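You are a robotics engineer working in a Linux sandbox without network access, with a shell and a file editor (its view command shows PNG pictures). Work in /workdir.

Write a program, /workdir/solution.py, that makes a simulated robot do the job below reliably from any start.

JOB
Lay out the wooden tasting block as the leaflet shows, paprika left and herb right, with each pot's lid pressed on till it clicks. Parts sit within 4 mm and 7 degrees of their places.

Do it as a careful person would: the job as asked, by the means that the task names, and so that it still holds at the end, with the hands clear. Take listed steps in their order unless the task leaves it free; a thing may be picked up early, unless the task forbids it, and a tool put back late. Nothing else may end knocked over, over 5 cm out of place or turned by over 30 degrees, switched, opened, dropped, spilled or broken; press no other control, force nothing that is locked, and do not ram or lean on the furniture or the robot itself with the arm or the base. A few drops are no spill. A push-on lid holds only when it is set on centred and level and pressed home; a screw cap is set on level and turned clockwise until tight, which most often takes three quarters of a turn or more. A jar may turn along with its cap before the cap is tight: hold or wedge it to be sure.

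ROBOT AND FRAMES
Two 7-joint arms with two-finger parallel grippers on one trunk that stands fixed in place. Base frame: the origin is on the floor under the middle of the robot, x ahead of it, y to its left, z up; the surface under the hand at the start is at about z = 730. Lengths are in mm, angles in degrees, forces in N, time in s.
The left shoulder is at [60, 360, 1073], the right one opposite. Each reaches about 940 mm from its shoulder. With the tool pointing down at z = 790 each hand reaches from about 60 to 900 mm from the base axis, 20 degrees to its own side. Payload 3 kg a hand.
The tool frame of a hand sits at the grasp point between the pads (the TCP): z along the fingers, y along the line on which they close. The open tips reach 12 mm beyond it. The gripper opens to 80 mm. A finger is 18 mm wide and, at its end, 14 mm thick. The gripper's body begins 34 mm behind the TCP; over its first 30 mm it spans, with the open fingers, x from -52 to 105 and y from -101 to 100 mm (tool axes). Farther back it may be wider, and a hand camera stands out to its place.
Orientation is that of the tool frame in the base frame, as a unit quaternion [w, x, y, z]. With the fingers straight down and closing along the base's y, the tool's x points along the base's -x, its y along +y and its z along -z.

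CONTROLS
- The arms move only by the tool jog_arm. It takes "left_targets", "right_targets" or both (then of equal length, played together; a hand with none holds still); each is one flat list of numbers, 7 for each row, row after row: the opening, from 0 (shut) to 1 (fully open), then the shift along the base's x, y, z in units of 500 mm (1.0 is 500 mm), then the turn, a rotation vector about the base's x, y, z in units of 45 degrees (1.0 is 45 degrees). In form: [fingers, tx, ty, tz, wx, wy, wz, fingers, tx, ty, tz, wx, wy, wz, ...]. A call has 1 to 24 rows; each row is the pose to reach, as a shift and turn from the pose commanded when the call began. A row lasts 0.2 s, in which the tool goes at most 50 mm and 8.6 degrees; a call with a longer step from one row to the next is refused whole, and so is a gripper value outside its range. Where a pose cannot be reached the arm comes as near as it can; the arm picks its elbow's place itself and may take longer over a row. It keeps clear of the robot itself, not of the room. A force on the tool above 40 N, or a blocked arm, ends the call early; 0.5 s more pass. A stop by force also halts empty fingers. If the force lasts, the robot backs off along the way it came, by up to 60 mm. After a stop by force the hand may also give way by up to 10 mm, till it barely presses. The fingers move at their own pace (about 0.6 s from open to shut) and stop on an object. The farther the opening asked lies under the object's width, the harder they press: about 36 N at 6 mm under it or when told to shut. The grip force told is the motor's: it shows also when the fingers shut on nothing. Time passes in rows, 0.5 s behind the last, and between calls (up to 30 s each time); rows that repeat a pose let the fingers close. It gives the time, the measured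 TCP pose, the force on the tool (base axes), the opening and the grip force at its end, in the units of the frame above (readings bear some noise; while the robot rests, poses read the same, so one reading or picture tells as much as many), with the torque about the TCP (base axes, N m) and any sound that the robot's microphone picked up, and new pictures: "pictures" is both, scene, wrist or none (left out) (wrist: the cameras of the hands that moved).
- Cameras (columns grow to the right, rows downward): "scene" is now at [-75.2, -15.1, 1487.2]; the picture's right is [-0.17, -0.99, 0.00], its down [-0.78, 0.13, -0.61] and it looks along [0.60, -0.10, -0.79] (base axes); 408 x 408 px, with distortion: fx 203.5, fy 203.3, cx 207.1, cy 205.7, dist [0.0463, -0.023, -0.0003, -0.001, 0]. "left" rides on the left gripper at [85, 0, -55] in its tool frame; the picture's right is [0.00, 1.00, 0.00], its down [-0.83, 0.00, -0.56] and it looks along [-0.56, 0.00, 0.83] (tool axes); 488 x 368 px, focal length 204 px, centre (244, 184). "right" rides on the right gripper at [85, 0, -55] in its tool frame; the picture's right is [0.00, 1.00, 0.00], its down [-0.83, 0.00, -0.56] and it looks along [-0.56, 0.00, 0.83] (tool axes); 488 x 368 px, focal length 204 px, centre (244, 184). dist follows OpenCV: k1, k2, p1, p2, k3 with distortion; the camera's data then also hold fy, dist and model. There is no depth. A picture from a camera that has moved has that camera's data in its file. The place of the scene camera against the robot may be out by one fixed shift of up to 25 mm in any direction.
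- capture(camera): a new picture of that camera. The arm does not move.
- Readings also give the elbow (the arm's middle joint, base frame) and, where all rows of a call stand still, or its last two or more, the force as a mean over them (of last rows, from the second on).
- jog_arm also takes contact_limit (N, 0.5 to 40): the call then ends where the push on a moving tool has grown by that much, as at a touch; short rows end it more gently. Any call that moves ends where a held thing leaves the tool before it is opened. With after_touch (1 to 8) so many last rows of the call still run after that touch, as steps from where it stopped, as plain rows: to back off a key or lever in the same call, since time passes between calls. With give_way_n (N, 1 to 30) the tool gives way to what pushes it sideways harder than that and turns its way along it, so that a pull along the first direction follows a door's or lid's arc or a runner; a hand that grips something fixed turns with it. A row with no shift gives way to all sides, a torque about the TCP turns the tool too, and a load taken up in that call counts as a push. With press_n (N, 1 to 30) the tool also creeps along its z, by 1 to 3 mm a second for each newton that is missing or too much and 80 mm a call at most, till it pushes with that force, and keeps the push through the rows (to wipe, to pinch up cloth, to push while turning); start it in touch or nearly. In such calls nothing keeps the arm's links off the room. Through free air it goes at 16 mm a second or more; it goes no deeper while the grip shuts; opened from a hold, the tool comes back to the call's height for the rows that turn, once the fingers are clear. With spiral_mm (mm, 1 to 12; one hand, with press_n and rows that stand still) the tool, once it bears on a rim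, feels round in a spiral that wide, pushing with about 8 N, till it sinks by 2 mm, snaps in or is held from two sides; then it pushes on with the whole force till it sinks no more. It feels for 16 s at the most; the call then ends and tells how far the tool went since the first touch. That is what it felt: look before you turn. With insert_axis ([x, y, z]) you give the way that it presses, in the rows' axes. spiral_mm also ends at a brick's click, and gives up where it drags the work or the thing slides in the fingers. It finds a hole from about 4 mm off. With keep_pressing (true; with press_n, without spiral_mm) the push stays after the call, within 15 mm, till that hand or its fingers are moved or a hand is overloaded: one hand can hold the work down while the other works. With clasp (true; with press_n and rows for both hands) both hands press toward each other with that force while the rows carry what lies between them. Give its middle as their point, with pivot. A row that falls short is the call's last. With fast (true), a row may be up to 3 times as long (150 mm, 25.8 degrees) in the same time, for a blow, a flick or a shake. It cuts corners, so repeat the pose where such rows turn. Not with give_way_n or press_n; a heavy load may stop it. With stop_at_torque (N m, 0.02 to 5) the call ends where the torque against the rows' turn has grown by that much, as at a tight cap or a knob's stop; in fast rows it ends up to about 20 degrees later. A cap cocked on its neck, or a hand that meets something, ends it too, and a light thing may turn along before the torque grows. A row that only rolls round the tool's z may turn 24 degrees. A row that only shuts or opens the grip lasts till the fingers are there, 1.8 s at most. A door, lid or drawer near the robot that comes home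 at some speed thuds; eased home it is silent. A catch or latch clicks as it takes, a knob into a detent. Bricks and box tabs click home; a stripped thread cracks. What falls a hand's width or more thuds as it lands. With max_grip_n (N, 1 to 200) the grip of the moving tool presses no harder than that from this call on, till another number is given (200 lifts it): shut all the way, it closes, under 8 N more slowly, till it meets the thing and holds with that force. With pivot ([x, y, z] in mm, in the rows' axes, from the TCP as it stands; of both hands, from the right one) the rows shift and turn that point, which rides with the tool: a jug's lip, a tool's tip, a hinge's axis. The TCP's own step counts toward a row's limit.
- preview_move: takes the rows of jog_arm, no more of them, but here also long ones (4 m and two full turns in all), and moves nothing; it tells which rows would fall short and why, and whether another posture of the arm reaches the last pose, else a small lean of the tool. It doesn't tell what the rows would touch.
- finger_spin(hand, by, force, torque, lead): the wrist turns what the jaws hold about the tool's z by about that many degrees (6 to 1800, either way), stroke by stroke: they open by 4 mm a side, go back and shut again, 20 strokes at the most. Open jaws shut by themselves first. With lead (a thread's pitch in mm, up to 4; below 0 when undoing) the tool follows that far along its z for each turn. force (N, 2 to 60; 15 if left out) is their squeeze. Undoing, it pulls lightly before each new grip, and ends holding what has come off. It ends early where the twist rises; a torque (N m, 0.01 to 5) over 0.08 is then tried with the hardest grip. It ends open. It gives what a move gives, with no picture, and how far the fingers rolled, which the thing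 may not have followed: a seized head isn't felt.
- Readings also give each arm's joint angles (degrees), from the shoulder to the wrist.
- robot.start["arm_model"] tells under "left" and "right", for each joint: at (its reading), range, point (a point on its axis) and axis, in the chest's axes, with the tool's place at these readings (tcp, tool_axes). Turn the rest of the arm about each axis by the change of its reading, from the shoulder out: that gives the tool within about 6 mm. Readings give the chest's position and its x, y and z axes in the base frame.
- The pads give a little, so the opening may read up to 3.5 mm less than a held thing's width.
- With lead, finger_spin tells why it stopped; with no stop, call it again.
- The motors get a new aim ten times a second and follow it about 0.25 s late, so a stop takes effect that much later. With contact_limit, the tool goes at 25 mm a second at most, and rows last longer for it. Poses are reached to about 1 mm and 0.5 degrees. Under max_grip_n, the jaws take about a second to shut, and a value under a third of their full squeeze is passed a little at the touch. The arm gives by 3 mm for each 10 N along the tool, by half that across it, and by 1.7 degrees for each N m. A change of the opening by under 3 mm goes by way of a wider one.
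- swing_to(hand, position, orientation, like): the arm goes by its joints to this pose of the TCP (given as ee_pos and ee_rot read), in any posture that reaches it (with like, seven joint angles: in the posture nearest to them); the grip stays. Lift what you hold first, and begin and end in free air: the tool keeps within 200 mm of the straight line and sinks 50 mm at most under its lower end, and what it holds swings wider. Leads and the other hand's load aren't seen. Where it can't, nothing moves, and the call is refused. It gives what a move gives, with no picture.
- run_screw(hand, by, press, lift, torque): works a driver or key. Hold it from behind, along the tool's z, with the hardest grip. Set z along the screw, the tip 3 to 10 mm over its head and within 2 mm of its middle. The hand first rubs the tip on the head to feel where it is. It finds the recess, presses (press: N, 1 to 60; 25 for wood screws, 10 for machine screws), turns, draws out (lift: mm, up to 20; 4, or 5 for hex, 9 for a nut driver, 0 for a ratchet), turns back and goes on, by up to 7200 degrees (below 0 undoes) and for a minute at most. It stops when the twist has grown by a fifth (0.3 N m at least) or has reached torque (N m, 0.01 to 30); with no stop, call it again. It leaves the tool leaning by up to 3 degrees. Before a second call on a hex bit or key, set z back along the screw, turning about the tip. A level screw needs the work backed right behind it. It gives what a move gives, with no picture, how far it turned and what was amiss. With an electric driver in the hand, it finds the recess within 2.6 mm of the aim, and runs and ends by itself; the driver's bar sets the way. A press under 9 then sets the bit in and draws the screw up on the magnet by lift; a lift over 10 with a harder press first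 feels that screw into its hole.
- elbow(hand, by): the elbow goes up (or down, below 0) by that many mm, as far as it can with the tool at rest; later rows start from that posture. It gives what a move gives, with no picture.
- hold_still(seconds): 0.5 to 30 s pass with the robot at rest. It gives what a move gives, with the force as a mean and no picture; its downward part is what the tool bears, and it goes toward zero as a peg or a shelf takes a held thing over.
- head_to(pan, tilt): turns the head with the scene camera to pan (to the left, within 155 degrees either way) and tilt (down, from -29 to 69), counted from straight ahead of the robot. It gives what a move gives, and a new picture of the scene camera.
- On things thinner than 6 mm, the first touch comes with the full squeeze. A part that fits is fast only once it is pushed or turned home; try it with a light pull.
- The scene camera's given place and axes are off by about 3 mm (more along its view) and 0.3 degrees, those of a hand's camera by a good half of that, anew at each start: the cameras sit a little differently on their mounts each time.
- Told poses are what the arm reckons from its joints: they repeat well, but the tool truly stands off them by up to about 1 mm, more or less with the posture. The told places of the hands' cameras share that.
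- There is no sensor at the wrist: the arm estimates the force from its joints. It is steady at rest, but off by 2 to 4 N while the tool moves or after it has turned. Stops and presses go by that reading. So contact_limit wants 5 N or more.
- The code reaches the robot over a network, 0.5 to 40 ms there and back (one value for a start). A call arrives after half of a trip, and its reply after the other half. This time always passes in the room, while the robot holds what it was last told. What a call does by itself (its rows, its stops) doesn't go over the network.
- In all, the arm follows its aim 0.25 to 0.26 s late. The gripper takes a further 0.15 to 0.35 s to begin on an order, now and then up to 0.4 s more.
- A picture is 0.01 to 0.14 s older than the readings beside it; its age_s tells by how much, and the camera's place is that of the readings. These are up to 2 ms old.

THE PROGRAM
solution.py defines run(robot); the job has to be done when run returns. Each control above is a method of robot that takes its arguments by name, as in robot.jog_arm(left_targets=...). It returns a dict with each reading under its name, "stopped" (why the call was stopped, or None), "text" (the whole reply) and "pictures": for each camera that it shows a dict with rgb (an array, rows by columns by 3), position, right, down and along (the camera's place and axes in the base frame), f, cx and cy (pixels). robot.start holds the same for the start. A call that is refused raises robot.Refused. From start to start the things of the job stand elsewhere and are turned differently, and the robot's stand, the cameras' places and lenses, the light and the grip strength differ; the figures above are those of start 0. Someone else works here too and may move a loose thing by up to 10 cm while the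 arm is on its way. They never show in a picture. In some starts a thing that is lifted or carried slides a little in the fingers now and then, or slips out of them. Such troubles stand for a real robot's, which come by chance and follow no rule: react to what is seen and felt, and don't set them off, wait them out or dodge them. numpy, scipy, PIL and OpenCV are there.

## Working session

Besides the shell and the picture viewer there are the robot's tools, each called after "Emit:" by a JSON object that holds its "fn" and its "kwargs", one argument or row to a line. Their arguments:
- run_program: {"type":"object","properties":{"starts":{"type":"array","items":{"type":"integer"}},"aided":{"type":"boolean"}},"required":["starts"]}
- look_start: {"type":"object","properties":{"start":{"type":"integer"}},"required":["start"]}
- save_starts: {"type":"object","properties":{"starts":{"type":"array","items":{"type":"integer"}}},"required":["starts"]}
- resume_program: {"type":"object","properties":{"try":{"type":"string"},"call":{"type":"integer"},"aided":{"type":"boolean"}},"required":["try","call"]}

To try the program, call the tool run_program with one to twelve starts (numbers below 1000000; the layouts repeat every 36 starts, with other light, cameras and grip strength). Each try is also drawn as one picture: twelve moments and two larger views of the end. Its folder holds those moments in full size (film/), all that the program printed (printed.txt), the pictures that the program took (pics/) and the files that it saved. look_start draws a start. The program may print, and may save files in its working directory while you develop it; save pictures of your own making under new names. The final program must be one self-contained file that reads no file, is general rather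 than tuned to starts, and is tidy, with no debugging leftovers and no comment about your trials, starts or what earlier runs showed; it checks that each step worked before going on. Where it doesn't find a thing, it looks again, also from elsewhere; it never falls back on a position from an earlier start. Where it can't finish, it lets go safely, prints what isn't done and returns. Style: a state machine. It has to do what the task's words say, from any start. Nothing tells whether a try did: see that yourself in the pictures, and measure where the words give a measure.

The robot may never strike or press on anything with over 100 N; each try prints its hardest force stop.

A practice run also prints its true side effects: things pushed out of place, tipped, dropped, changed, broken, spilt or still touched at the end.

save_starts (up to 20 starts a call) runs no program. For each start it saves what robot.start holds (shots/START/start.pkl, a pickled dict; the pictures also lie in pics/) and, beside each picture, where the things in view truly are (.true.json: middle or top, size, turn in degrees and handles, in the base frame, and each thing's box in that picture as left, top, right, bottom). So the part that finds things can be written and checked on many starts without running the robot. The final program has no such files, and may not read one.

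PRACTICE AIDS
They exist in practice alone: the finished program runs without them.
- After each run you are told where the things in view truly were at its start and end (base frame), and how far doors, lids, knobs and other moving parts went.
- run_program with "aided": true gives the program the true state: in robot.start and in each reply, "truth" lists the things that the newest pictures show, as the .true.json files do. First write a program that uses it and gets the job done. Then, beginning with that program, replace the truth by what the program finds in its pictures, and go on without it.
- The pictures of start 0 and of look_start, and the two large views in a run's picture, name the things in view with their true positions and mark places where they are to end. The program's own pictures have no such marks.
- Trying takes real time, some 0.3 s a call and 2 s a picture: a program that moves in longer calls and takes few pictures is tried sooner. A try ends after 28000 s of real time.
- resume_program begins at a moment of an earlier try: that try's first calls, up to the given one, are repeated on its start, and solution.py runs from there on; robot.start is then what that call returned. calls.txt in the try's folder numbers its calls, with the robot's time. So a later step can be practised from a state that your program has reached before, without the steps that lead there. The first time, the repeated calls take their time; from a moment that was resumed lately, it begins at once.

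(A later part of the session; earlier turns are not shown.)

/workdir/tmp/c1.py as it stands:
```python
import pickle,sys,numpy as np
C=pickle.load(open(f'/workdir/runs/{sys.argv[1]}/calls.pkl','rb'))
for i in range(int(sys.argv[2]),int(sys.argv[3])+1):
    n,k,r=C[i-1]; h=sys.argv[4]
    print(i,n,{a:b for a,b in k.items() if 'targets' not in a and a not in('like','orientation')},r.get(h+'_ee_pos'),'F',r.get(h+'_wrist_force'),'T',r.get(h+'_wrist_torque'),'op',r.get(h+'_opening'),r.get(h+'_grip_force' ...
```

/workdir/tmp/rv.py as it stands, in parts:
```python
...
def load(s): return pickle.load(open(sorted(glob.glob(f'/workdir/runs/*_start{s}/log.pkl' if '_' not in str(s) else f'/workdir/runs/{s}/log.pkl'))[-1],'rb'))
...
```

```bash
cd /workdir; sed -n 200,400p runs/036_start217/notes.txt | grep -v "  fit " | cut -c1-180 | head -90; python3 - <<'E'
import pickle,numpy as np
L=pickle.load(open('runs/036_start217/log.pkl','rb'))
for i in (9,14,17,44,46,50,72):
    P=L[i]
    print(i,P['tag'],[(x['name'],np.round(x['centre'],1).tolist(),round(x['tilt'],1)) for x in P['truth'] or [] if 'cracker' in x['name'] and x['centre'][1]<-230])
E
```

```text
 684.1 #412     silhouette cracker 3 q0.89 (735.2 -1.2 741.6 y63.6 l90.6) 
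 684.1 #412     herb cracker (735.2 -1.2 741.6 y63.6 l90.6) 
 684.1 #412 CHOOSE pic 87
 684.1 #412   plan herb cracker left cost 135 tilt -14 from (735.2 -1.2 741.6 y63.6 l90.6) to block (686.8 -119.2 746.0 y-37.0 l0.0) spin 0 PINCH w67 at [-4. -1. 33.]
 684.1 #412 APPROACH HERB CRACKER pic 87
 720.2 #423 GRASP HERB CRACKER pic 89
 729.0 #428   held op 66.2
 729.0 #428 OFFER HERB CRACKER pic 89
 745.9 #437 TAKE_OVER HERB CRACKER pic 89
 751.4 #440   taken right False [-1. 18. 10.] op 2.5 66.2 F [-0.2, 0.5, -0.4]
 751.4 #440 WITHDRAW HERB CRACKER pic 89
 760.4 #446 DIVERT HERB CRACKER pic 89
 760.4 #446 OFFER HERB CRACKER pic 89
 770.4 #453 TAKE_OVER HERB CRACKER pic 89
 775.9 #456   taken left True [ 0.  0. 59.] op 2.5 2.5 F [-2.1, -1.0, 0.3]
 775.9 #456 WITHDRAW HERB CRACKER pic 89
 785.9 #462 DIVERT HERB CRACKER pic 89
 785.9 #462   plan herb cracker left cost 12 tilt 59 from (520.0 -0.2 970.8 y-174.1 l59.6) to block (686.8 -119.2 746.0 y-37.0 l0.0) spin 0 
 785.9 #462 CARRY HERB CRACKER pic 89
 797.1 #469 INSERT HERB CRACKER pic 91
 802.7 #471     touch 8 left 1.5 op 2.5
 802.7 #471 RELEASE HERB CRACKER pic 91
 805.5 #474     confirm herb cracker True 0.97
 806.9 #475 CHOOSE pic 92
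 806.9 #475   plan paprika sign right cost 8 tilt -0 from (693.0 -393.2 744.0 y-89.6 l0.0) to block (562.4 -25.2 746.0 y-37.0 l0.0) spin 0 
 806.9 #475 APPROACH PAPRIKA SIGN pic 92
 821.6 #485 GRASP PAPRIKA SIGN pic 94
 829.5 #490   held op 3.6
 829.5 #490 CARRY PAPRIKA SIGN pic 94
 834.2 #495 INSERT PAPRIKA SIGN pic 96
 839.8 #497     touch 8 left 1.2 op 3.6
 839.8 #497 RELEASE PAPRIKA SIGN pic 96
 842.9 #500     confirm paprika sign True 1.00
 844.5 #501 CHOOSE pic 97
 844.5 #501   plan herb sign right cost 10 tilt 0 from (692.6 107.0 744.0 y-89.7 l0.0) to block (735.6 -155.0 746.0 y-36.8 l0.0) spin 0 
 844.5 #501 APPROACH HERB SIGN pic 97
 851.8 #507 GRASP HERB SIGN pic 99
 859.7 #512   held op 3.6
 859.7 #512 CARRY HERB SIGN pic 99
 865.1 #517 INSERT HERB SIGN pic 101
 870.9 #519     touch 8 left -0.1 op 3.6
 870.9 #519 RELEASE HERB SIGN pic 101
 873.8 #522     confirm herb sign True 1.00
 875.4 #523 CHOOSE pic 102
 875.4 #523   plan paprika pot left cost 44 tilt 24 from (878.3 118.9 740.0 y0.0 l0.0) to block (568.6 -122.3 746.0 y-36.8 l0.0) spin 70 
 875.4 #523 APPROACH PAPRIKA POT pic 102
 890.8 #533 GRASP PAPRIKA POT pic 104
 899.5 #538   held op 43.2
 902.1 #541   HEARD thud
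 903.2 #541 DROP paprika pot f 0.31 pic 104
 905.0 #542 RECOVER PAPRIKA POT pic 104
 906.3 #543 CHOOSE pic 104
 906.3 #543 SEEK pic 104
 917.3 #553     silhouette pot 3 q0.52 (791.7 39.9 737.2 y-157.5 l4.6) 
 917.3 #553 CHOOSE pic 107
 917.3 #553   plan paprika pot left cost 17 tilt 8 from (789.3 38.2 740.0 y0.0 l0.0) to block (568.6 -122.3 746.0 y-36.8 l0.0) spin 92 
 917.3 #553 APPROACH PAPRIKA POT pic 107
 931.0 #559 GRASP PAPRIKA POT pic 109
 939.6 #564   held op 43.2
 939.6 #564 CARRY PAPRIKA POT pic 109
 945.2 #569 INSERT PAPRIKA POT pic 111
 950.8 #571     touch 8 left 0.2 op 43.2
 950.8 #571 RELEASE PAPRIKA POT pic 111
 955.4 #575 CHOOSE pic 112
 955.4 #575   plan herb pot right cost 28 tilt 16 from (877.5 -287.1 740.0 y0.0 l0.0) to block (640.9 -175.1 746.0 y-37.0 l0.0) spin 80 
 955.4 #575 APPROACH HERB POT pic 112
 971.0 #585 GRASP HERB POT pic 114
 979.5 #590   held op 43.2
 979.5 #590 CARRY HERB POT pic 114
 984.8 #595 INSERT HERB POT pic 116
 990.5 #597     touch 8 left 0.7 op 43.2
 990.5 #597 RELEASE HERB POT pic 116
 995.1 #601 CHOOSE pic 117
 995.1 #601   plan paprika lid right cost 0 tilt -0 from (796.9 -424.8 740.0 y0.0 l0.0) to paprika pot (569.2 -122.5 777.0 y-36.5 l0.0) spin 82 
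 995.1 #601 APPROACH PAPRIKA LID pic 117
1001.5 #607 GRASP PAPRIKA LID pic 119
1010.2 #612   held op 50.0
1010.2 #612 CARRY PAPRIKA LID pic 119
1016.4 #618 PRESS_LID PAPRIKA LID pic 121
1020.4 #620     touch 8 left 1.2 op 50.0
1020.4 #621   HEARD snap
1022.7 #621     touch 16 left -1.5 op 50.0
1022.7 #621 RELEASE PAPRIKA LID pic 121
1027.1 #625 CHOOSE pic 122
1027.1 #625   plan herb lid left cost 11 tilt -0 from (819.3 245.4 740.0 y0.0 l0.0) to herb pot (641.0 -174.0 777.0 y-36.9 l0.0) spin 318 
1027.1 #625 APPROACH HERB LID pic 122
1041.2 #635 GRASP HERB LID pic 124
1050.0 #640   held op 50.4
1052.4 #643   HEARD thud
1053.5 #643 DROP herb lid f 0.62 pic 124
9 approach paprika cracker [('paprika cracker', [675.0, -293.0, 777.0], 0), ('paprika cracker', [675.0, -349.0, 777.0], 0), ('herb cracker', [675.0, -321.0, 777.0], 0)]
14 approach paprika cracker [('paprika cracker', [675.0, -349.0, 777.0], 0), ('herb cracker', [675.0, -321.0, 777.0], 0)]
17 seek [('paprika cracker', [664.0, -289.0, 766.0], 74), ('herb cracker', [675.0, -325.0, 777.0], 8)]
44 approach herb cracker [('herb cracker', [675.0, -325.0, 777.0], 8)]
46 seek [('herb cracker', [675.0, -325.0, 777.0], 8)]
50 seek [('herb cracker', [675.0, -325.0, 777.0], 8)]
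72 seek [('herb cracker', [676.0, -325.0, 777.0], 8)]
```

```bash
cd /workdir; python3 tmp/rv.py 1.5 2 036_start217:44 036_start217:46 036_start217:79 036_start217:81
```

```text
(no output)
```

View /workdir/tmp/v.png

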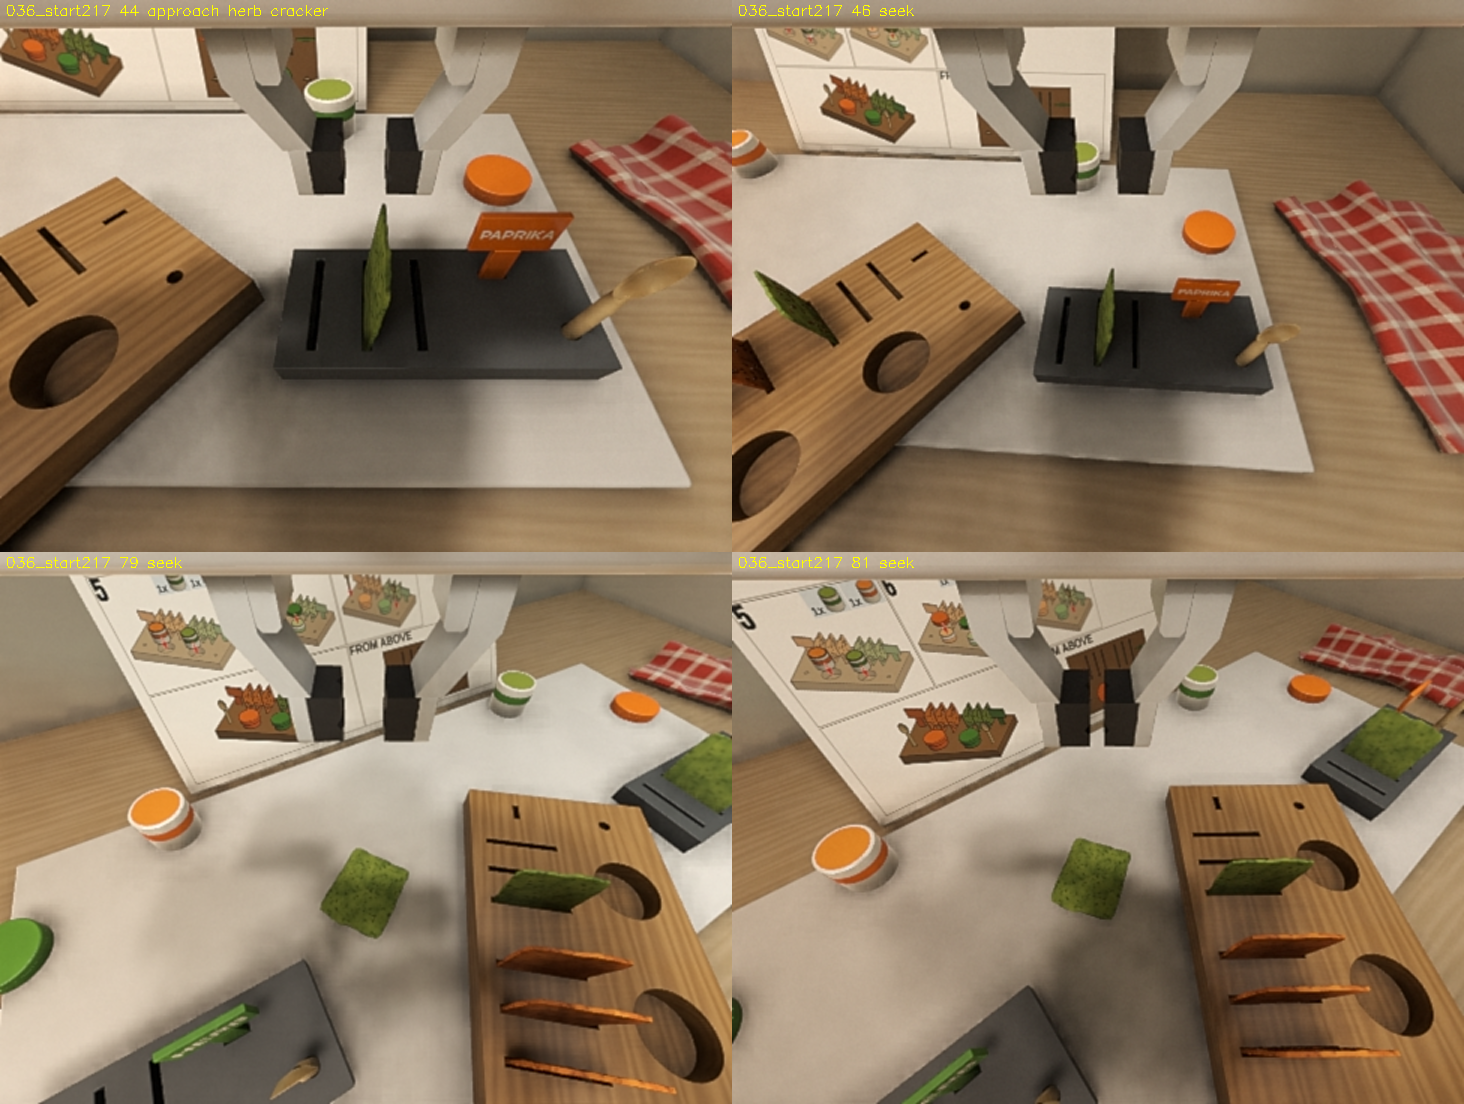

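```bash
cd /workdir; sed -n 290,420p runs/036_start217/notes.txt | grep -v "  fit " | cut -c1-180 | tail -75; python3 tmp/c1.py 036_start217 388 392 right
```

```text
1053.5 #643 DROP herb lid f 0.62 pic 124
1055.2 #644 RECOVER HERB LID pic 124
1056.6 #645 CHOOSE pic 124
1056.6 #645 SEEK pic 124
1065.9 #654     silhouette lid 3 q0.88 (714.9 -28.2 752.9 y91.8 l175.3) 
1065.9 #654 CHOOSE pic 127
1065.9 #654 DRAG pic 127
1065.9 #654 SEEK pic 127
1082.2 #663     silhouette lid 3 q0.88 (713.8 -27.8 741.8 y93.5 l4.3) 
1082.2 #663 CHOOSE pic 130
1082.2 #663 DRAG pic 130
1082.2 #663     drag plan herb lid (714.7 -28.5 745.7 y0.0 l0.0) None
1082.2 #663 SEEK pic 130
1098.7 #672     silhouette lid 3 q0.87 (714.3 -27.8 741.0 y136.4 l1.9) 
1098.7 #672 CHOOSE pic 133
1098.7 #672   plan herb lid left cost 19 tilt -0 from (714.8 -28.4 740.0 y0.0 l0.0) to herb pot (641.0 -174.0 777.0 y-36.9 l0.0) spin 70 
1098.7 #672 APPROACH HERB LID pic 133
1113.4 #678 GRASP HERB LID pic 135
1122.2 #683   held op 50.4
1122.2 #683 CARRY HERB LID pic 135
1127.0 #688 PRESS_LID HERB LID pic 137
1131.0 #690     touch 8 left 0.9 op 50.4
1131.0 #691   HEARD snap
1133.7 #691     touch 16 left -1.2 op 50.4
1133.7 #691 RELEASE HERB LID pic 137
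1138.1 #695 CHOOSE pic 138
1138.1 #695   plan spoon left cost 1 tilt -0 from (656.8 73.6 744.0 y-89.8 l0.0) to block (521.8 -86.2 746.0 y-37.0 l0.0) spin 0 
1138.1 #695 APPROACH SPOON pic 138
1144.3 #701 GRASP SPOON pic 140
1152.2 #706   held op 5.8
1152.2 #706 CARRY SPOON pic 140
1157.4 #711 INSERT SPOON pic 142
1163.0 #713     touch 8 left 0.3 op 5.8
1163.0 #713 RELEASE SPOON pic 142
1165.8 #716     confirm spoon True 0.95
1167.2 #717 CHOOSE pic 143
1167.2 #717   plan spoon right cost 6 tilt -0 from (656.9 -426.7 744.0 y-89.6 l0.0) to block (690.0 -210.4 746.0 y-36.5 l0.0) spin 0 
1167.2 #717 APPROACH SPOON pic 143
1179.2 #726 GRASP SPOON pic 145
1187.2 #731   held op 5.4
1187.2 #731 CARRY SPOON pic 145
1191.5 #736 INSERT SPOON pic 147
1197.2 #738     touch 8 left 0.6 op 5.4
1197.2 #738 RELEASE SPOON pic 147
1200.0 #741     confirm spoon True 0.95
1201.4 #742 CHOOSE pic 148
1201.4 #742 INSPECT pic 148
1210.3 #751     confirm paprika cracker True 0.65
1210.3 #751     confirm paprika cracker True 0.52
1210.3 #751     confirm paprika cracker True 0.51
1210.3 #751     confirm herb cracker True 0.47
1210.3 #751     confirm herb cracker True 0.23
1210.3 #751     confirm paprika sign True 0.99
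1210.3 #751     confirm herb sign True 0.90
1210.3 #751     confirm spoon True 1.00
1210.3 #751     confirm spoon True 0.89
1210.3 #751 SIGHT pic 151
1217.2 #760     lean paprika cracker -74.0 -6.0 true [6]
1217.2 #760     lean paprika cracker -22.0 7.0 true [6]
1217.2 #760     lean paprika cracker -48.0 -4.5 true [4]
1221.5 #766     lean herb cracker 22.0 -5.5 true [7]
1221.5 #766     lean herb cracker 48.0 -6.0 true [7]
1221.5 #766 STRAIGHTEN pic 156
1231.7 #771     touch 6 left -0.0 op 3.2
1234.9 #773 STRAIGHTEN pic 156
1244.5 #779     touch 6 left -0.0 op 2.9
1247.8 #781 STRAIGHTEN pic 156
1257.5 #787     touch 6 left 0.2 op 2.9
1260.6 #789 STRAIGHTEN pic 156
1270.1 #795     touch 6 left -0.1 op 2.9
1273.5 #797 STRAIGHTEN pic 156
1283.1 #803     touch 6 left 0.1 op 2.9
1286.3 #805 SIGHT pic 156
1295.7 #815     lean paprika cracker -74.0 -7.0 true [7]
1295.7 #815     lean paprika cracker -22.0 -0.5 true [0]
388 jog_arm {} [745.3, -12.8, 765.3] F [-1.8, 0.8, 0.7] T [-0.04, -0.25, -0.06] op 4.3 0.1 
389 jog_arm {'contact_limit': 6} [745.2, -12.9, 755.1] F [-1.7, -1.4, 4.1] T [-0.1, 0.01, -0.12] op 4.3 0.0 
390 jog_arm {} [762.4, -41.8, 754.9] F [-1.4, 3.4, 6.3] T [-0.05, -0.11, -0.26] op 4.0 0.0 
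391 jog_arm {} [763.2, -42.5, 755.0] F [-3.4, 3.8, 12.4] T [0.03, 0.05, -0.35] op 4.0 0.0 
392 jog_arm {} [762.7, -46.3, 776.4] F [-0.5, -1.0, -0.3] T [0.13, -0.32, -0.16] op 4.3 0.1 
```

```bash
cd /workdir; grep -A60 "^1286.3 #805 SIGHT" runs/036_start217/notes.txt | grep -v "  fit " | cut -c1-150; python3 tmp/c1.py 036_start217 799 806 right;  python3 tmp/c1.py 036_start217 799 806 left
```

```text
1286.3 #805 SIGHT pic 156
1295.7 #815     lean paprika cracker -74.0 -7.0 true [7]
1295.7 #815     lean paprika cracker -22.0 -0.5 true [0]
1295.7 #815     lean paprika cracker -48.0 -5.0 true [5]
1299.9 #821     lean herb cracker 22.0 0.5 true [0]
1299.9 #821     lean herb cracker 48.0 -6.0 true [7]
1299.9 #821 STRAIGHTEN pic 161
1310.2 #826     touch 6 left -0.0 op 2.9
1313.4 #828 STRAIGHTEN pic 161
1323.2 #834     touch 6 left 0.2 op 2.9
1326.2 #836 STRAIGHTEN pic 161
1335.8 #842     touch 6 left -0.1 op 2.9
1339.3 #844 SIGHT pic 161
1348.7 #854     lean paprika cracker -74.0 0.5 true [0]
1348.7 #854     lean paprika cracker -22.0 -1.0 true [0]
1348.7 #854     lean paprika cracker -48.0 -5.0 true [5]
1353.1 #860     lean herb cracker 22.0 0.5 true [0]
1353.1 #860     lean herb cracker 48.0 -0.5 true [0]
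1353.1 #860 STRAIGHTEN pic 166
1363.3 #865     touch 6 left 0.1 op 2.9
1366.3 #867 SIGHT pic 166
1375.6 #877     lean paprika cracker -74.0 0.5 true [0]
1375.6 #877     lean paprika cracker -22.0 -0.5 true [0]
1375.6 #877     lean paprika cracker -48.0 -5.0 true [5]
1379.8 #883     lean herb cracker 22.0 0.5 true [0]
1379.8 #883     lean herb cracker 48.0 -0.5 true [0]
1379.8 #883 STRAIGHTEN pic 171
1390.2 #888     touch 6 left 0.2 op 2.9
1393.2 #890 SIGHT pic 171
1402.5 #900     lean paprika cracker -74.0 1.0 true [0]
1402.5 #900     lean paprika cracker -22.0 -0.5 true [0]
1402.5 #900     lean paprika cracker -48.0 -5.0 true [4]
1406.9 #906     lean herb cracker 22.0 2.0 true [0]
1406.9 #906     lean herb cracker 48.0 -0.5 true [0]
1406.9 #906 FINISH pic 176
1412.0 #909 END cpu 180
799 jog_arm {} [629.9, -77.0, 909.2] F [-0.8, 0.2, -0.8] T [-0.09, -0.18, 0.02] op 2.9 0.0 
800 swing_to {'hand': 'right', 'position': [585.0656115074598, -42.993968486202185, 910.0]} [584.8, -42.7, 909.9] F [-1.0, 0.2, -0.6] T [-0.01, -0.08, 0.07] op 2.9 0.0 
801 hold_still {'seconds': 0.5} [584.9, -42.8, 910.1] F [-0.5, 0.0, -0.9] T [0.07, -0.07, -0.01] op 2.9 0.0 
802 jog_arm {} [585.0, -43.3, 832.8] F [-0.9, -0.1, 0.0] T [0.04, -0.19, 0.1] op 2.9 0.1 
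803 jog_arm {'contact_limit': 6} [585.2, -43.4, 825.1] F [-0.2, 0.5, 1.1] T [-0.04, 0.03, -0.11] op 2.9 0.0 stopped in row 13 (right hand): the force on the tool changed by as much as was asked; the
804 jog_arm {} [590.4, -47.2, 825.1] F [0.9, 1.0, 2.0] T [0.05, -0.05, 0.05] op 3.2 0.0 
805 jog_arm {} [590.8, -47.1, 832.6] F [0.4, -0.2, -0.3] T [-0.08, 0.12, 0.0] op 2.9 0.1 
806 jog_arm {} [590.5, -47.8, 909.3] F [0.2, 0.3, -1.5] T [-0.08, 0.1, 0.07] op 2.9 0.0 
799 jog_arm {} [402.7, 500.3, 910.2] F [-1.2, -2.3, 0.6] T [0.39, 0.13, 0.08] op 15.8 0.0 
800 swing_to {'hand': 'right', 'position': [585.0656115074598, -42.993968486202185, 910.0]} [402.5, 500.4, 910.2] F [-1.2, -0.1, 0.7] T [0.13, 0.17, 0.06] op 15.8 0.1 
801 hold_still {'seconds': 0.5} [402.5, 500.4, 910.2] F [-0.9, 0.3, 1.4] T [0.08, 0.18, 0.05] op 15.8 0.0 
802 jog_arm {} [402.6, 500.4, 910.2] F [0.0, 0.0, 2.3] T [0.09, 0.33, 0.01] op 15.8 0.1 
803 jog_arm {'contact_limit': 6} [402.6, 500.3, 910.2] F [-0.8, -1.9, 0.7] T [0.34, 0.24, -0.05] op 15.8 0.2 stopped in row 13 (right hand): the force on the tool changed by as much as was asked; the
804 jog_arm {} [402.6, 500.3, 910.2] F [-0.7, -3.3, 0.6] T [0.51, 0.21, -0.06] op 15.8 0.0 
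805 jog_arm {} [402.6, 500.3, 910.2] F [-0.7, -0.6, 1.6] T [0.2, 0.19, -0.04] op 15.8 0.0 
806 jog_arm {} [402.6, 500.3, 910.2] F [-1.7, 0.0, 1.8] T [0.16, 0.07, -0.11] op 15.8 0.1 
```

```bash
cd /workdir; grep -n -E "SETBACK|DROP|STOPPED|drag plan|PINCH|taken" runs/036_start219/notes.txt | cut -c1-200; echo; grep -n -E "SETBACK|DROP|STOPPED|drag plan|PINCH|taken|LOST" runs/036_start224/notes.txt | cut -c1-200
```

```text
23: 105.0 #66 DROP paprika cracker f 0.92 pic 11
32: 137.0 #86     drag plan paprika cracker (581.9 -88.6 767.1 y-50.5 l89.7) ('right', '(581.9 -88.6 780.8 y120.0 l180.0)', array([ 18., -31.,   0.]))
39: 192.0 #112   plan paprika cracker left cost 65 tilt 0 from (561.0 -117.5 767.8 y163.4 l90.7) to block (530.1 -117.9 746.0 y17.5 l0.0) spin 0 PINCH w54 at [-4.  0. 12.]
45: 239.3 #138   taken right True [ 0.  0. 59.] op 2.5 53.2 F [3.4, -2.2, -0.3]
95: 343.6 #214 DROP herb cracker f 0.24 pic 40
104: 379.9 #238     drag plan herb cracker (574.0 87.0 792.9 y-62.7 l11.4) ('left', '(574.0 87.0 838.2 y-0.0 l180.0)', array([-36.,   0.,   0.]))
106: 406.6 #245   SETBACK the left hand fell short
163: 561.6 #349 DROP paprika sign f 0.19 pic 69
173: 587.4 #369     drag plan paprika sign (479.0 -399.0 742.2 y-47.3 l91.6) ('right', '(479.0 -399.0 756.7 y180.0 l180.0)', array([-36.,   0.,   0.]))
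180: 636.3 #395   plan paprika sign right cost 84 tilt -28 from (453.6 -420.7 744.6 y-47.5 l92.8) to block (447.6 -143.8 746.0 y17.5 l0.0) spin 0 PINCH w14 at [ 0. -3.  9.]
186: 683.4 #419   taken left True [ 0.  0. 56.] op 3.6 13.2 F [1.1, -0.3, 1.7]
238: 807.5 #504 DROP herb pot f 0.00 pic 98
309: 965.9 #614 DROP spoon f 0.00 pic 123
318: 990.7 #634     drag plan spoon (638.9 37.6 744.6 y-47.8 l90.6) ('left', '(638.9 37.6 760.7 y90.0 l180.0)', array([36.,  0.,  0.]))
325:1037.2 #660   plan spoon left cost 115 tilt 0 from (611.9 9.5 744.5 y131.6 l89.7) to block (473.6 -211.5 746.0 y17.3 l0.0) spin 0 PINCH w20 at [-0.  4. 69.]
328:1065.0 #671   STOPPED stopped in row 5 (left hand): the held thing left the tool; the commanded pose is now the measured one
329:1067.2 #671   SETBACK the left hand was stopped: stopped in row 5 (left hand): the held thing left the tool; the commanded pose is now the measured one
337:1095.9 #692   plan spoon left cost 114 tilt 0 from (606.7 15.9 746.7 y124.9 l91.2) to block (473.6 -211.5 746.0 y17.3 l0.0) spin 0 PINCH w20 at [ 0.  4. 69.]
343:1142.2 #713   taken right False [1. 0. 8.] op 7.6 20.2 F [2.3, -1.2, -1.3]
347:1162.5 #723   SETBACK swing_to was refused: it found no way there; nothing moved
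351:1172.7 #728   SETBACK swing_to was refused: it found no way there; nothing moved
355:1182.9 #733   SETBACK swing_to was refused: it found no way there; nothing moved
359:1193.1 #738   SETBACK swing_to was refused: it found no way there; nothing moved
363:1203.3 #743   SETBACK swing_to was refused: it found no way there; nothing moved
367:1213.6 #748   SETBACK swing_to was refused: it found no way there; nothing moved
371:1223.8 #753   SETBACK swing_to was refused: it found no way there; nothing moved
375:1234.0 #758   SETBACK swing_to was refused: it found no way there; nothing moved
379:1244.2 #763   SETBACK swing_to was refused: it found no way there; nothing moved
383:1254.4 #768   SETBACK swing_to was refused: it found no way there; nothing moved
387:1264.6 #773   SETBACK swing_to was refused: it found no way there; nothing moved
427:1378.9 #857   SETBACK the spoon did not go in
432:1402.4 #870   taken left True [ 0.  0. 60.] op 6.2 7.3 F [-1.7, 0.9, -0.5]

37: 130.9 #88 DROP paprika cracker f 0.99 pic 16
46: 161.5 #108     drag plan paprika cracker (582.6 -106.2 794.9 y-58.5 l4.7) ('right', '(582.6 -106.2 840.5 y-60.0 l180.0)', array([-18.,  31.,   0.]))
53: 214.3 #134   plan paprika cracker left cost 70 tilt 0 from (549.8 -45.1 767.1 y23.5 l89.4) to block (579.2 -99.2 746.0 y-61.1 l0.0) spin 0 PINCH w54 at [-4.  0. 12.]
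59: 262.0 #159   taken right True [ 0.  0. 59.] op 2.5 53.0 F [0.1, 0.0, 0.1]
108: 361.2 #233 DROP herb cracker f 0.48 pic 45
117: 391.5 #253     drag plan herb cracker (647.6 -304.0 756.6 y-82.8 l75.7) ('right', '(647.6 -304.0 772.8 y-60.0 l180.0)', array([31., 18.,  0.]))
124: 448.0 #279   plan herb cracker right cost 116 tilt 0 from (635.7 -273.5 749.4 y-83.3 l76.4) to block (625.6 -183.3 746.0 y-61.1 l0.0) spin 0 PINCH w54 at [-4. -0. 56.]
127: 480.6 #288   SETBACK the fingers did not close on the herb cracker
135: 519.9 #309   plan herb cracker right cost 64 tilt 0 from (661.8 -262.6 746.7 y120.5 l95.4) to block (625.6 -183.3 746.0 y-61.1 l0.0) spin 0 PINCH w54 at [-4.  0. 12.]
138: 537.8 #317   STOPPED stopped in row 9 (right hand): the force on the tool passed its limit at 40 N (the readings are from after the stop); the commanded pose is now the measured one
142: 568.8 #333   taken left True [ 0.  0. 59.] op 2.6 53.2 F [0.1, 3.3, -1.1]
191: 691.8 #416 DROP herb sign f 0.84 pic 82
200: 722.7 #436     drag plan herb sign (693.7 -184.4 742.1 y19.8 l89.9) None
207: 754.0 #454     drag plan herb sign (694.2 -184.4 741.9 y19.9 l86.9) None
214: 794.4 #472     drag plan herb sign (693.8 -184.5 742.0 y19.5 l90.3) None
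268: 979.9 #572 DROP paprika lid f 0.00 pic 123
283:1014.7 #592     drag plan paprika lid (799.2 -408.5 745.7 y-0.0 l0.0) ('right', '(799.2 -408.5 764.0 y60.0 l180.0)', array([-18., -31.,   0.]))
318:1137.1 #656   STOPPED stopped in row 2 (left hand): it sank and bears again, or is held from two sides; the commanded pose is now the measured one
343:1210.3 #699 DROP spoon f 0.36 pic 149
353:1235.3 #719     drag plan spoon (618.4 -419.4 799.2 y-83.1 l2.7) ('right', '(618.4 -419.4 852.2 y120.0 l180.0)', array([ 18., -31.,   0.]))
361:1285.0 #745   plan spoon right cost 115 tilt 0 from (667.4 -367.1 746.0 y-144.9 l91.2) to block (589.3 -268.8 746.0 y-61.2 l0.0) spin 0 PINCH w20 at [-0. -4. 69.]
367:1329.4 #765   taken left False [-0.  0.  8.] op 7.4 20.2 F [0.0, 0.7, 1.3]
372:1368.3 #785   taken right True [ 0.  0. 60.] op 6.1 7.4 F [0.1, -1.9, -2.4]
```

```bash
cd /workdir; sed -n 337,436p runs/036_start219/notes.txt | grep -v "  fit " | cut -c1-170 | awk 'NR<16 || NR>48'; python3 - <<'E'
import pickle,numpy as np
C=pickle.load(open('runs/036_start219/calls.pkl','rb'))
for i in range(712,730):
    n,k,r=C[i]
    h=k.get('hand') or ('left' if 'left_targets' in k else 'right' if 'right_targets' in k else '')
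    if h: print(i+1,n,h,np.round(k.get('position',[]),0),np.round(k.get('like',[]),0),'->',r[h+'_ee_pos'],r[h+'_joint angles'])
    else: print(i+1,n)
E
grep -n -i "refus" runs/036_start219/calls.txt | head -3; sed -n 720,728p runs/036_start219/calls.txt | cut -c1-300
```

```text
1095.9 #692   plan spoon left cost 114 tilt 0 from (606.7 15.9 746.7 y124.9 l91.2) to block (473.6 -211.5 746.0 y17.3 l0.0) spin 0 PINCH w20 at [ 0.  4. 69.]
1095.9 #692 APPROACH SPOON pic 143
1118.1 #698 GRASP SPOON pic 145
1127.9 #704   held op 20.2
1127.9 #704 OFFER SPOON pic 145
1136.7 #710 TAKE_OVER SPOON pic 145
1142.2 #713   taken right False [1. 0. 8.] op 7.6 20.2 F [2.3, -1.2, -1.3]
1142.2 #713 WITHDRAW SPOON pic 145
1152.9 #719 DIVERT SPOON pic 145
1152.9 #719 OFFER SPOON pic 145
1162.5 #723   SETBACK swing_to was refused: it found no way there; nothing moved
1162.5 #723 RECOVER SPOON pic 145
1162.5 #723 DIVERT SPOON pic 145
1162.5 #723 OFFER SPOON pic 145
1172.7 #728   SETBACK swing_to was refused: it found no way there; nothing moved
1254.4 #768 DIVERT SPOON pic 145
1254.4 #768 OFFER SPOON pic 145
1264.6 #773   SETBACK swing_to was refused: it found no way there; nothing moved
1264.6 #773 RECOVER SPOON pic 145
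1264.6 #773 DIVERT SPOON pic 145
1264.6 #773 OFFER SPOON pic 145
1264.6 #773 SET_DOWN SPOON pic 145
1274.3 #778     touch 8 left 60.5 op 7.3
1277.1 #780 CHOOSE pic 145
1277.1 #780 SEEK pic 145
1288.3 #790     silhouette spoon 3 q0.43 (430.0 -353.5 729.6 y-41.0 l2.0) 
1302.1 #799     silhouette spoon 3 q0.43 (429.3 -354.2 729.6 y-37.6 l1.9) 
1302.1 #799     spoon (429.3 -354.2 729.6 y-37.6 l1.9) 
1302.1 #799 CHOOSE pic 151
1302.1 #799   plan spoon right cost 4 tilt 2 from (429.3 -354.2 729.6 y-37.6 l1.9) to block (672.2 -149.6 746.0 y17.3 l0.0) spin 0 
1302.1 #799 APPROACH SPOON pic 151
1311.7 #805 GRASP SPOON pic 153
1319.7 #810   held op 7.3
1319.7 #810 CHECK_BOWL SPOON pic 153
1322.9 #813     bowl 0.219
1322.9 #813     bowl 0.221
1326.2 #816     bowl 0.232
1326.2 #816     bowl 0.215
1329.5 #819     bowl 0.211
1329.5 #819     bowl 0.241
1329.5 #819 DIVERT SPOON pic 156
1329.5 #819   plan spoon right cost 12 tilt -0 from (547.5 -150.5 865.0 y-91.6 l0.2) to block (672.2 -149.6 746.0 y17.3 l0.0) spin 0 
1329.5 #819 CARRY SPOON pic 156
1335.5 #824 INSERT SPOON pic 158
1340.0 #826     touch 8 left 14.9 op 7.3
1345.4 #829     touch 8 left 17.4 op 7.3
1349.2 #832     touch 8 left 14.9 op 7.3
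1352.9 #835     touch 8 left 15.1 op 7.3
1356.6 #838     touch 8 left 15.0 op 7.3
1360.2 #841     touch 8 left 14.8 op 7.3
1363.6 #844     touch 8 left 17.3 op 7.3
1367.1 #847     touch 8 left 17.1 op 7.3
1370.9 #850     touch 8 left 17.1 op 7.3
1374.5 #853     touch 8 left 15.8 op 7.3
1377.8 #856     touch 8 left 17.2 op 7.3
1378.9 #857   SETBACK the spoon did not go in
1378.9 #857 RECOVER SPOON pic 158
1382.1 #859 DIVERT SPOON pic 158
1382.1 #859 OFFER SPOON pic 158
1396.9 #867 TAKE_OVER SPOON pic 158
1402.4 #870   taken left True [ 0.  0. 60.] op 6.2 7.3 F [-1.7, 0.9, -0.5]
1402.4 #870 WITHDRAW SPOON pic 158
1412.2 #876 CHECK_BOWL SPOON pic 158
1417.3 #881     bowl 0.277
1417.3 #881     bowl 0.219
713 jog_arm right [] [] -> [521.9, 5.0, 964.0] [106.5, 24.2, -71.9, 131.9, 106.1, 39.7, -53.9]
714 jog_arm left [] [] -> [537.9, 51.0, 928.0] [90.4, 22.1, -63.1, 134.4, 107.3, 46.1, -155.4]
715 jog_arm left [] [] -> [514.6, 116.3, 986.0] [95.5, -12.4, -69.7, 144.0, 80.9, 23.0, -149.9]
716 swing_to left [500. 164. 976.] [ 134.   23. -113.  150.   98.   42. -141.] -> [499.9, 164.1, 977.5] [131.3, 27.0, -110.7, 150.1, 98.6, 45.1, -140.5]
717 swing_to left [429. 403. 929.] [ 130.   28. -127.  165.   49.   28.  -64.] -> [428.6, 404.0, 929.3] [128.0, 29.1, -124.5, 164.9, 52.3, 29.0, -66.5]
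718 swing_to left [400. 499. 910.] [ 102.   25. -118.  160.   36.   39.  -48.] -> [400.2, 499.8, 909.9] [101.9, 24.6, -117.9, 159.5, 36.4, 38.6, -48.3]
719 hold_still
720 swing_to right [ 655. -201. 1064.] [ 15.  12.   0. 104.   0.  64.  15.] -> [654.6, -201.0, 1063.2] [14.9, 11.9, 0.0, 104.3, 0.1, 63.7, 14.9]
721 swing_to right [ 655. -201. 1063.] [ 70.  23. -63. 103.  22.  67.   0.] -> [654.8, -201.3, 1062.8] [68.9, 22.0, -60.9, 103.7, 21.2, 66.4, 0.9]
722 swing_to right [ 638. -175. 1051.] [ 84.  22. -69. 111.  11.  57.  44.] -> [637.7, -175.9, 1051.3] [83.5, 22.4, -69.0, 110.9, 10.9, 56.7, 44.0]
723 swing_to right [ 621. -149. 1039.] [ 76.  26. -56. 103.  -3.  70.  88.] -> [621.0, -149.5, 1039.9] [74.4, 24.8, -54.2, 102.6, -3.8, 70.3, 88.3]
724 swing_to right [ 608. -130. 1031.] [ 62.  33. -42.  87.  -3.  91. 111.] -> [608.6, -129.7, 1030.9] [61.7, 32.5, -40.7, 87.3, -3.8, 90.9, 110.8]
725 swing_to right [ 655. -201. 1064.] [ 15.  12.   0. 104.   0.  64.  15.] -> [654.6, -201.0, 1063.6] [16.7, 11.9, -1.9, 104.2, 0.6, 63.8, 14.8]
726 swing_to right [ 655. -201. 1064.] [ 70.  23. -63. 103.  23.  67.   0.] -> [654.6, -201.1, 1063.5] [68.7, 21.9, -60.7, 103.6, 20.9, 66.6, 1.4]
727 swing_to right [ 638. -175. 1052.] [ 83.  22. -69. 111.  11.  57.  45.] -> [637.9, -174.9, 1051.8] [83.3, 22.6, -68.8, 110.6, 10.9, 57.2, 44.7]
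728 swing_to right [ 621. -149. 1040.] [ 75.  26. -56. 102.  -2.  71.  88.] -> [621.0, -149.3, 1040.2] [74.1, 25.2, -54.1, 102.1, -3.3, 71.0, 88.3]
729 swing_to right [ 608. -130. 1031.] [ 62.  33. -42.  87.  -3.  92. 111.] -> [608.9, -129.6, 1031.4] [61.0, 33.0, -40.4, 86.3, -3.3, 91.9, 111.2]
730 swing_to right [ 655. -201. 1064.] [ 15.  12.   0. 104.   0.  64.  15.] -> [654.9, -200.8, 1064.0] [16.3, 12.0, -1.5, 103.9, 0.4, 64.1, 14.9]
720 1156.6 s swing_to
721 1159.0 s swing_to
722 1160.7 s swing_to
723 1162.5 s swing_to
724 1163.7 s swing_to
725 1166.8 s swing_to
726 1169.2 s swing_to
727 1171.0 s swing_to
728 1172.7 s swing_to
```

```bash
cd /workdir; python3 tmp/c1.py 036_start224 310 320 right | cut -c1-200; sed -n 128,140p runs/036_start224/notes.txt | cut -c1-160; sed -n 191,216p runs/036_start224/notes.txt | grep -v " fit " | cut -c1-160; python3 tmp/rv.py 1.5 2 036_start224:85 036_start224:86 036_start224:87 036_start224:61
```

```text
310 jog_arm {} [665.4, -292.5, 925.6] F [-1.3, -0.7, 1.5] T [0.06, -0.09, -0.16] op 76.4 0.1 
311 swing_to {'hand': 'right', 'position': [668.1488316892323, -272.76188533704595, 910.0]} [668.2, -272.7, 910.6] F [-6.1, -8.8, 2.2] T [0.71, -0.67, -0.11] op 76.4 0.1 
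312 hold_still {'seconds': 0.5} [668.2, -272.7, 910.2] F [-5.4, -8.5, 3.3] T [0.69, -0.6, -0.12] op 76.4 0.1 
313 capture {'camera': 'right'} None F None T None op None None 
314 jog_arm {} [668.2, -272.3, 795.2] F [-7.1, -8.3, 4.2] T [0.74, -0.79, -0.13] op 76.4 0.0 
315 capture {'camera': 'right'} None F None T None op None None 
316 jog_arm {} [668.6, -272.6, 779.6] F [-3.8, -7.7, 6.7] T [0.55, -0.49, -0.11] op 76.4 0.1 
317 jog_arm {'contact_limit': 8} [669.0, -273.1, 752.6] F [-2.1, 0.5, -3.2] T [-0.03, -0.18, -0.11] op 76.4 0.1 stopped in row 9 (right hand): the force on the tool passed its limit at 40 N (the readi
318 jog_arm {'max_grip_n': 15} [668.9, -273.1, 752.5] F [-2.0, 0.8, -3.0] T [-0.1, -0.15, -0.13] op 53.2 15.6 
319 jog_arm {} [668.5, -273.3, 777.6] F [-1.8, -2.2, -5.0] T [0.23, -0.05, -0.27] op 53.2 15.5 
320 jog_arm {} [668.4, -273.1, 909.8] F [-1.8, -0.2, -2.1] T [0.04, -0.15, -0.1] op 53.2 15.6 
 480.6 #288 RECOVER HERB CRACKER pic 59
 486.4 #291 CHOOSE pic 59
 486.4 #291 SEEK pic 59
 499.0 #300     silhouette cracker 3 q0.88 (662.6 -262.0 742.8 y106.8 l92.4) 
 519.9 #309     silhouette cracker 3 q0.90 (661.8 -262.6 746.7 y120.5 l95.4) 
 519.9 #309     herb cracker (661.8 -262.6 746.7 y120.5 l95.4) 
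 519.9 #309 CHOOSE pic 65
 519.9 #309   plan herb cracker right cost 64 tilt 0 from (661.8 -262.6 746.7 y120.5 l95.4) to block (625.6 -183.3 746.0 y-61.1 l0.0) spin 0 PINCH w54 at [-4.  
 519.9 #309 APPROACH HERB CRACKER pic 65
 536.6 #315 GRASP HERB CRACKER pic 67
 537.8 #317   STOPPED stopped in row 9 (right hand): the force on the tool passed its limit at 40 N (the readings are from after the stop); the commanded pose i
 546.1 #320   held op 53.2
 546.1 #320 OFFER HERB CRACKER pic 67
 691.8 #416 DROP herb sign f 0.84 pic 82
 693.1 #417 RECOVER HERB SIGN pic 82
 694.2 #418 CHOOSE pic 82
 694.2 #418 SEEK pic 82
 706.6 #427     silhouette sign 3 q0.52 (704.6 -214.2 740.4 y-160.6 l88.0) 
 722.7 #436     silhouette sign 3 q0.59 (704.5 -214.5 742.0 y-160.2 l89.9) 
 722.7 #436     herb sign (704.5 -214.5 742.0 y19.8 l89.9) 
 722.7 #436 CHOOSE pic 88
 722.7 #436 DRAG pic 88
 722.7 #436     drag plan herb sign (693.7 -184.4 742.1 y19.8 l89.9) None
 722.7 #436 SEEK pic 88
 738.3 #445     silhouette sign 3 q0.57 (704.3 -214.4 742.0 y-160.6 l89.2) 
 754.0 #454     silhouette sign 3 q0.56 (705.1 -214.5 740.2 y-160.1 l86.9) 
 754.0 #454     herb sign (705.1 -214.5 740.2 y19.9 l86.9) 
 754.0 #454 CHOOSE pic 94
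 754.0 #454 DRAG pic 94
 754.0 #454     drag plan herb sign (694.2 -184.4 741.9 y19.9 l86.9) None
 754.0 #454 SEEK pic 94
 778.7 #463     silhouette sign 3 q0.57 (704.4 -214.5 742.1 y19.0 l89.6) 
 794.4 #472     silhouette sign 3 q0.55 (704.4 -214.7 742.2 y19.5 l90.3) 
 794.4 #472     herb sign (704.4 -214.7 742.2 y19.5 l90.3) 
 794.4 #472 CHOOSE pic 100
 794.4 #472 DRAG pic 100
 794.4 #472     drag plan herb sign (693.8 -184.5 742.0 y19.5 l90.3) None
 794.4 #472 SEEK pic 100
 815.6 #481     silhouette sign 3 q0.55 (704.1 -214.5 743.5 y19.0 l91.5) 
```

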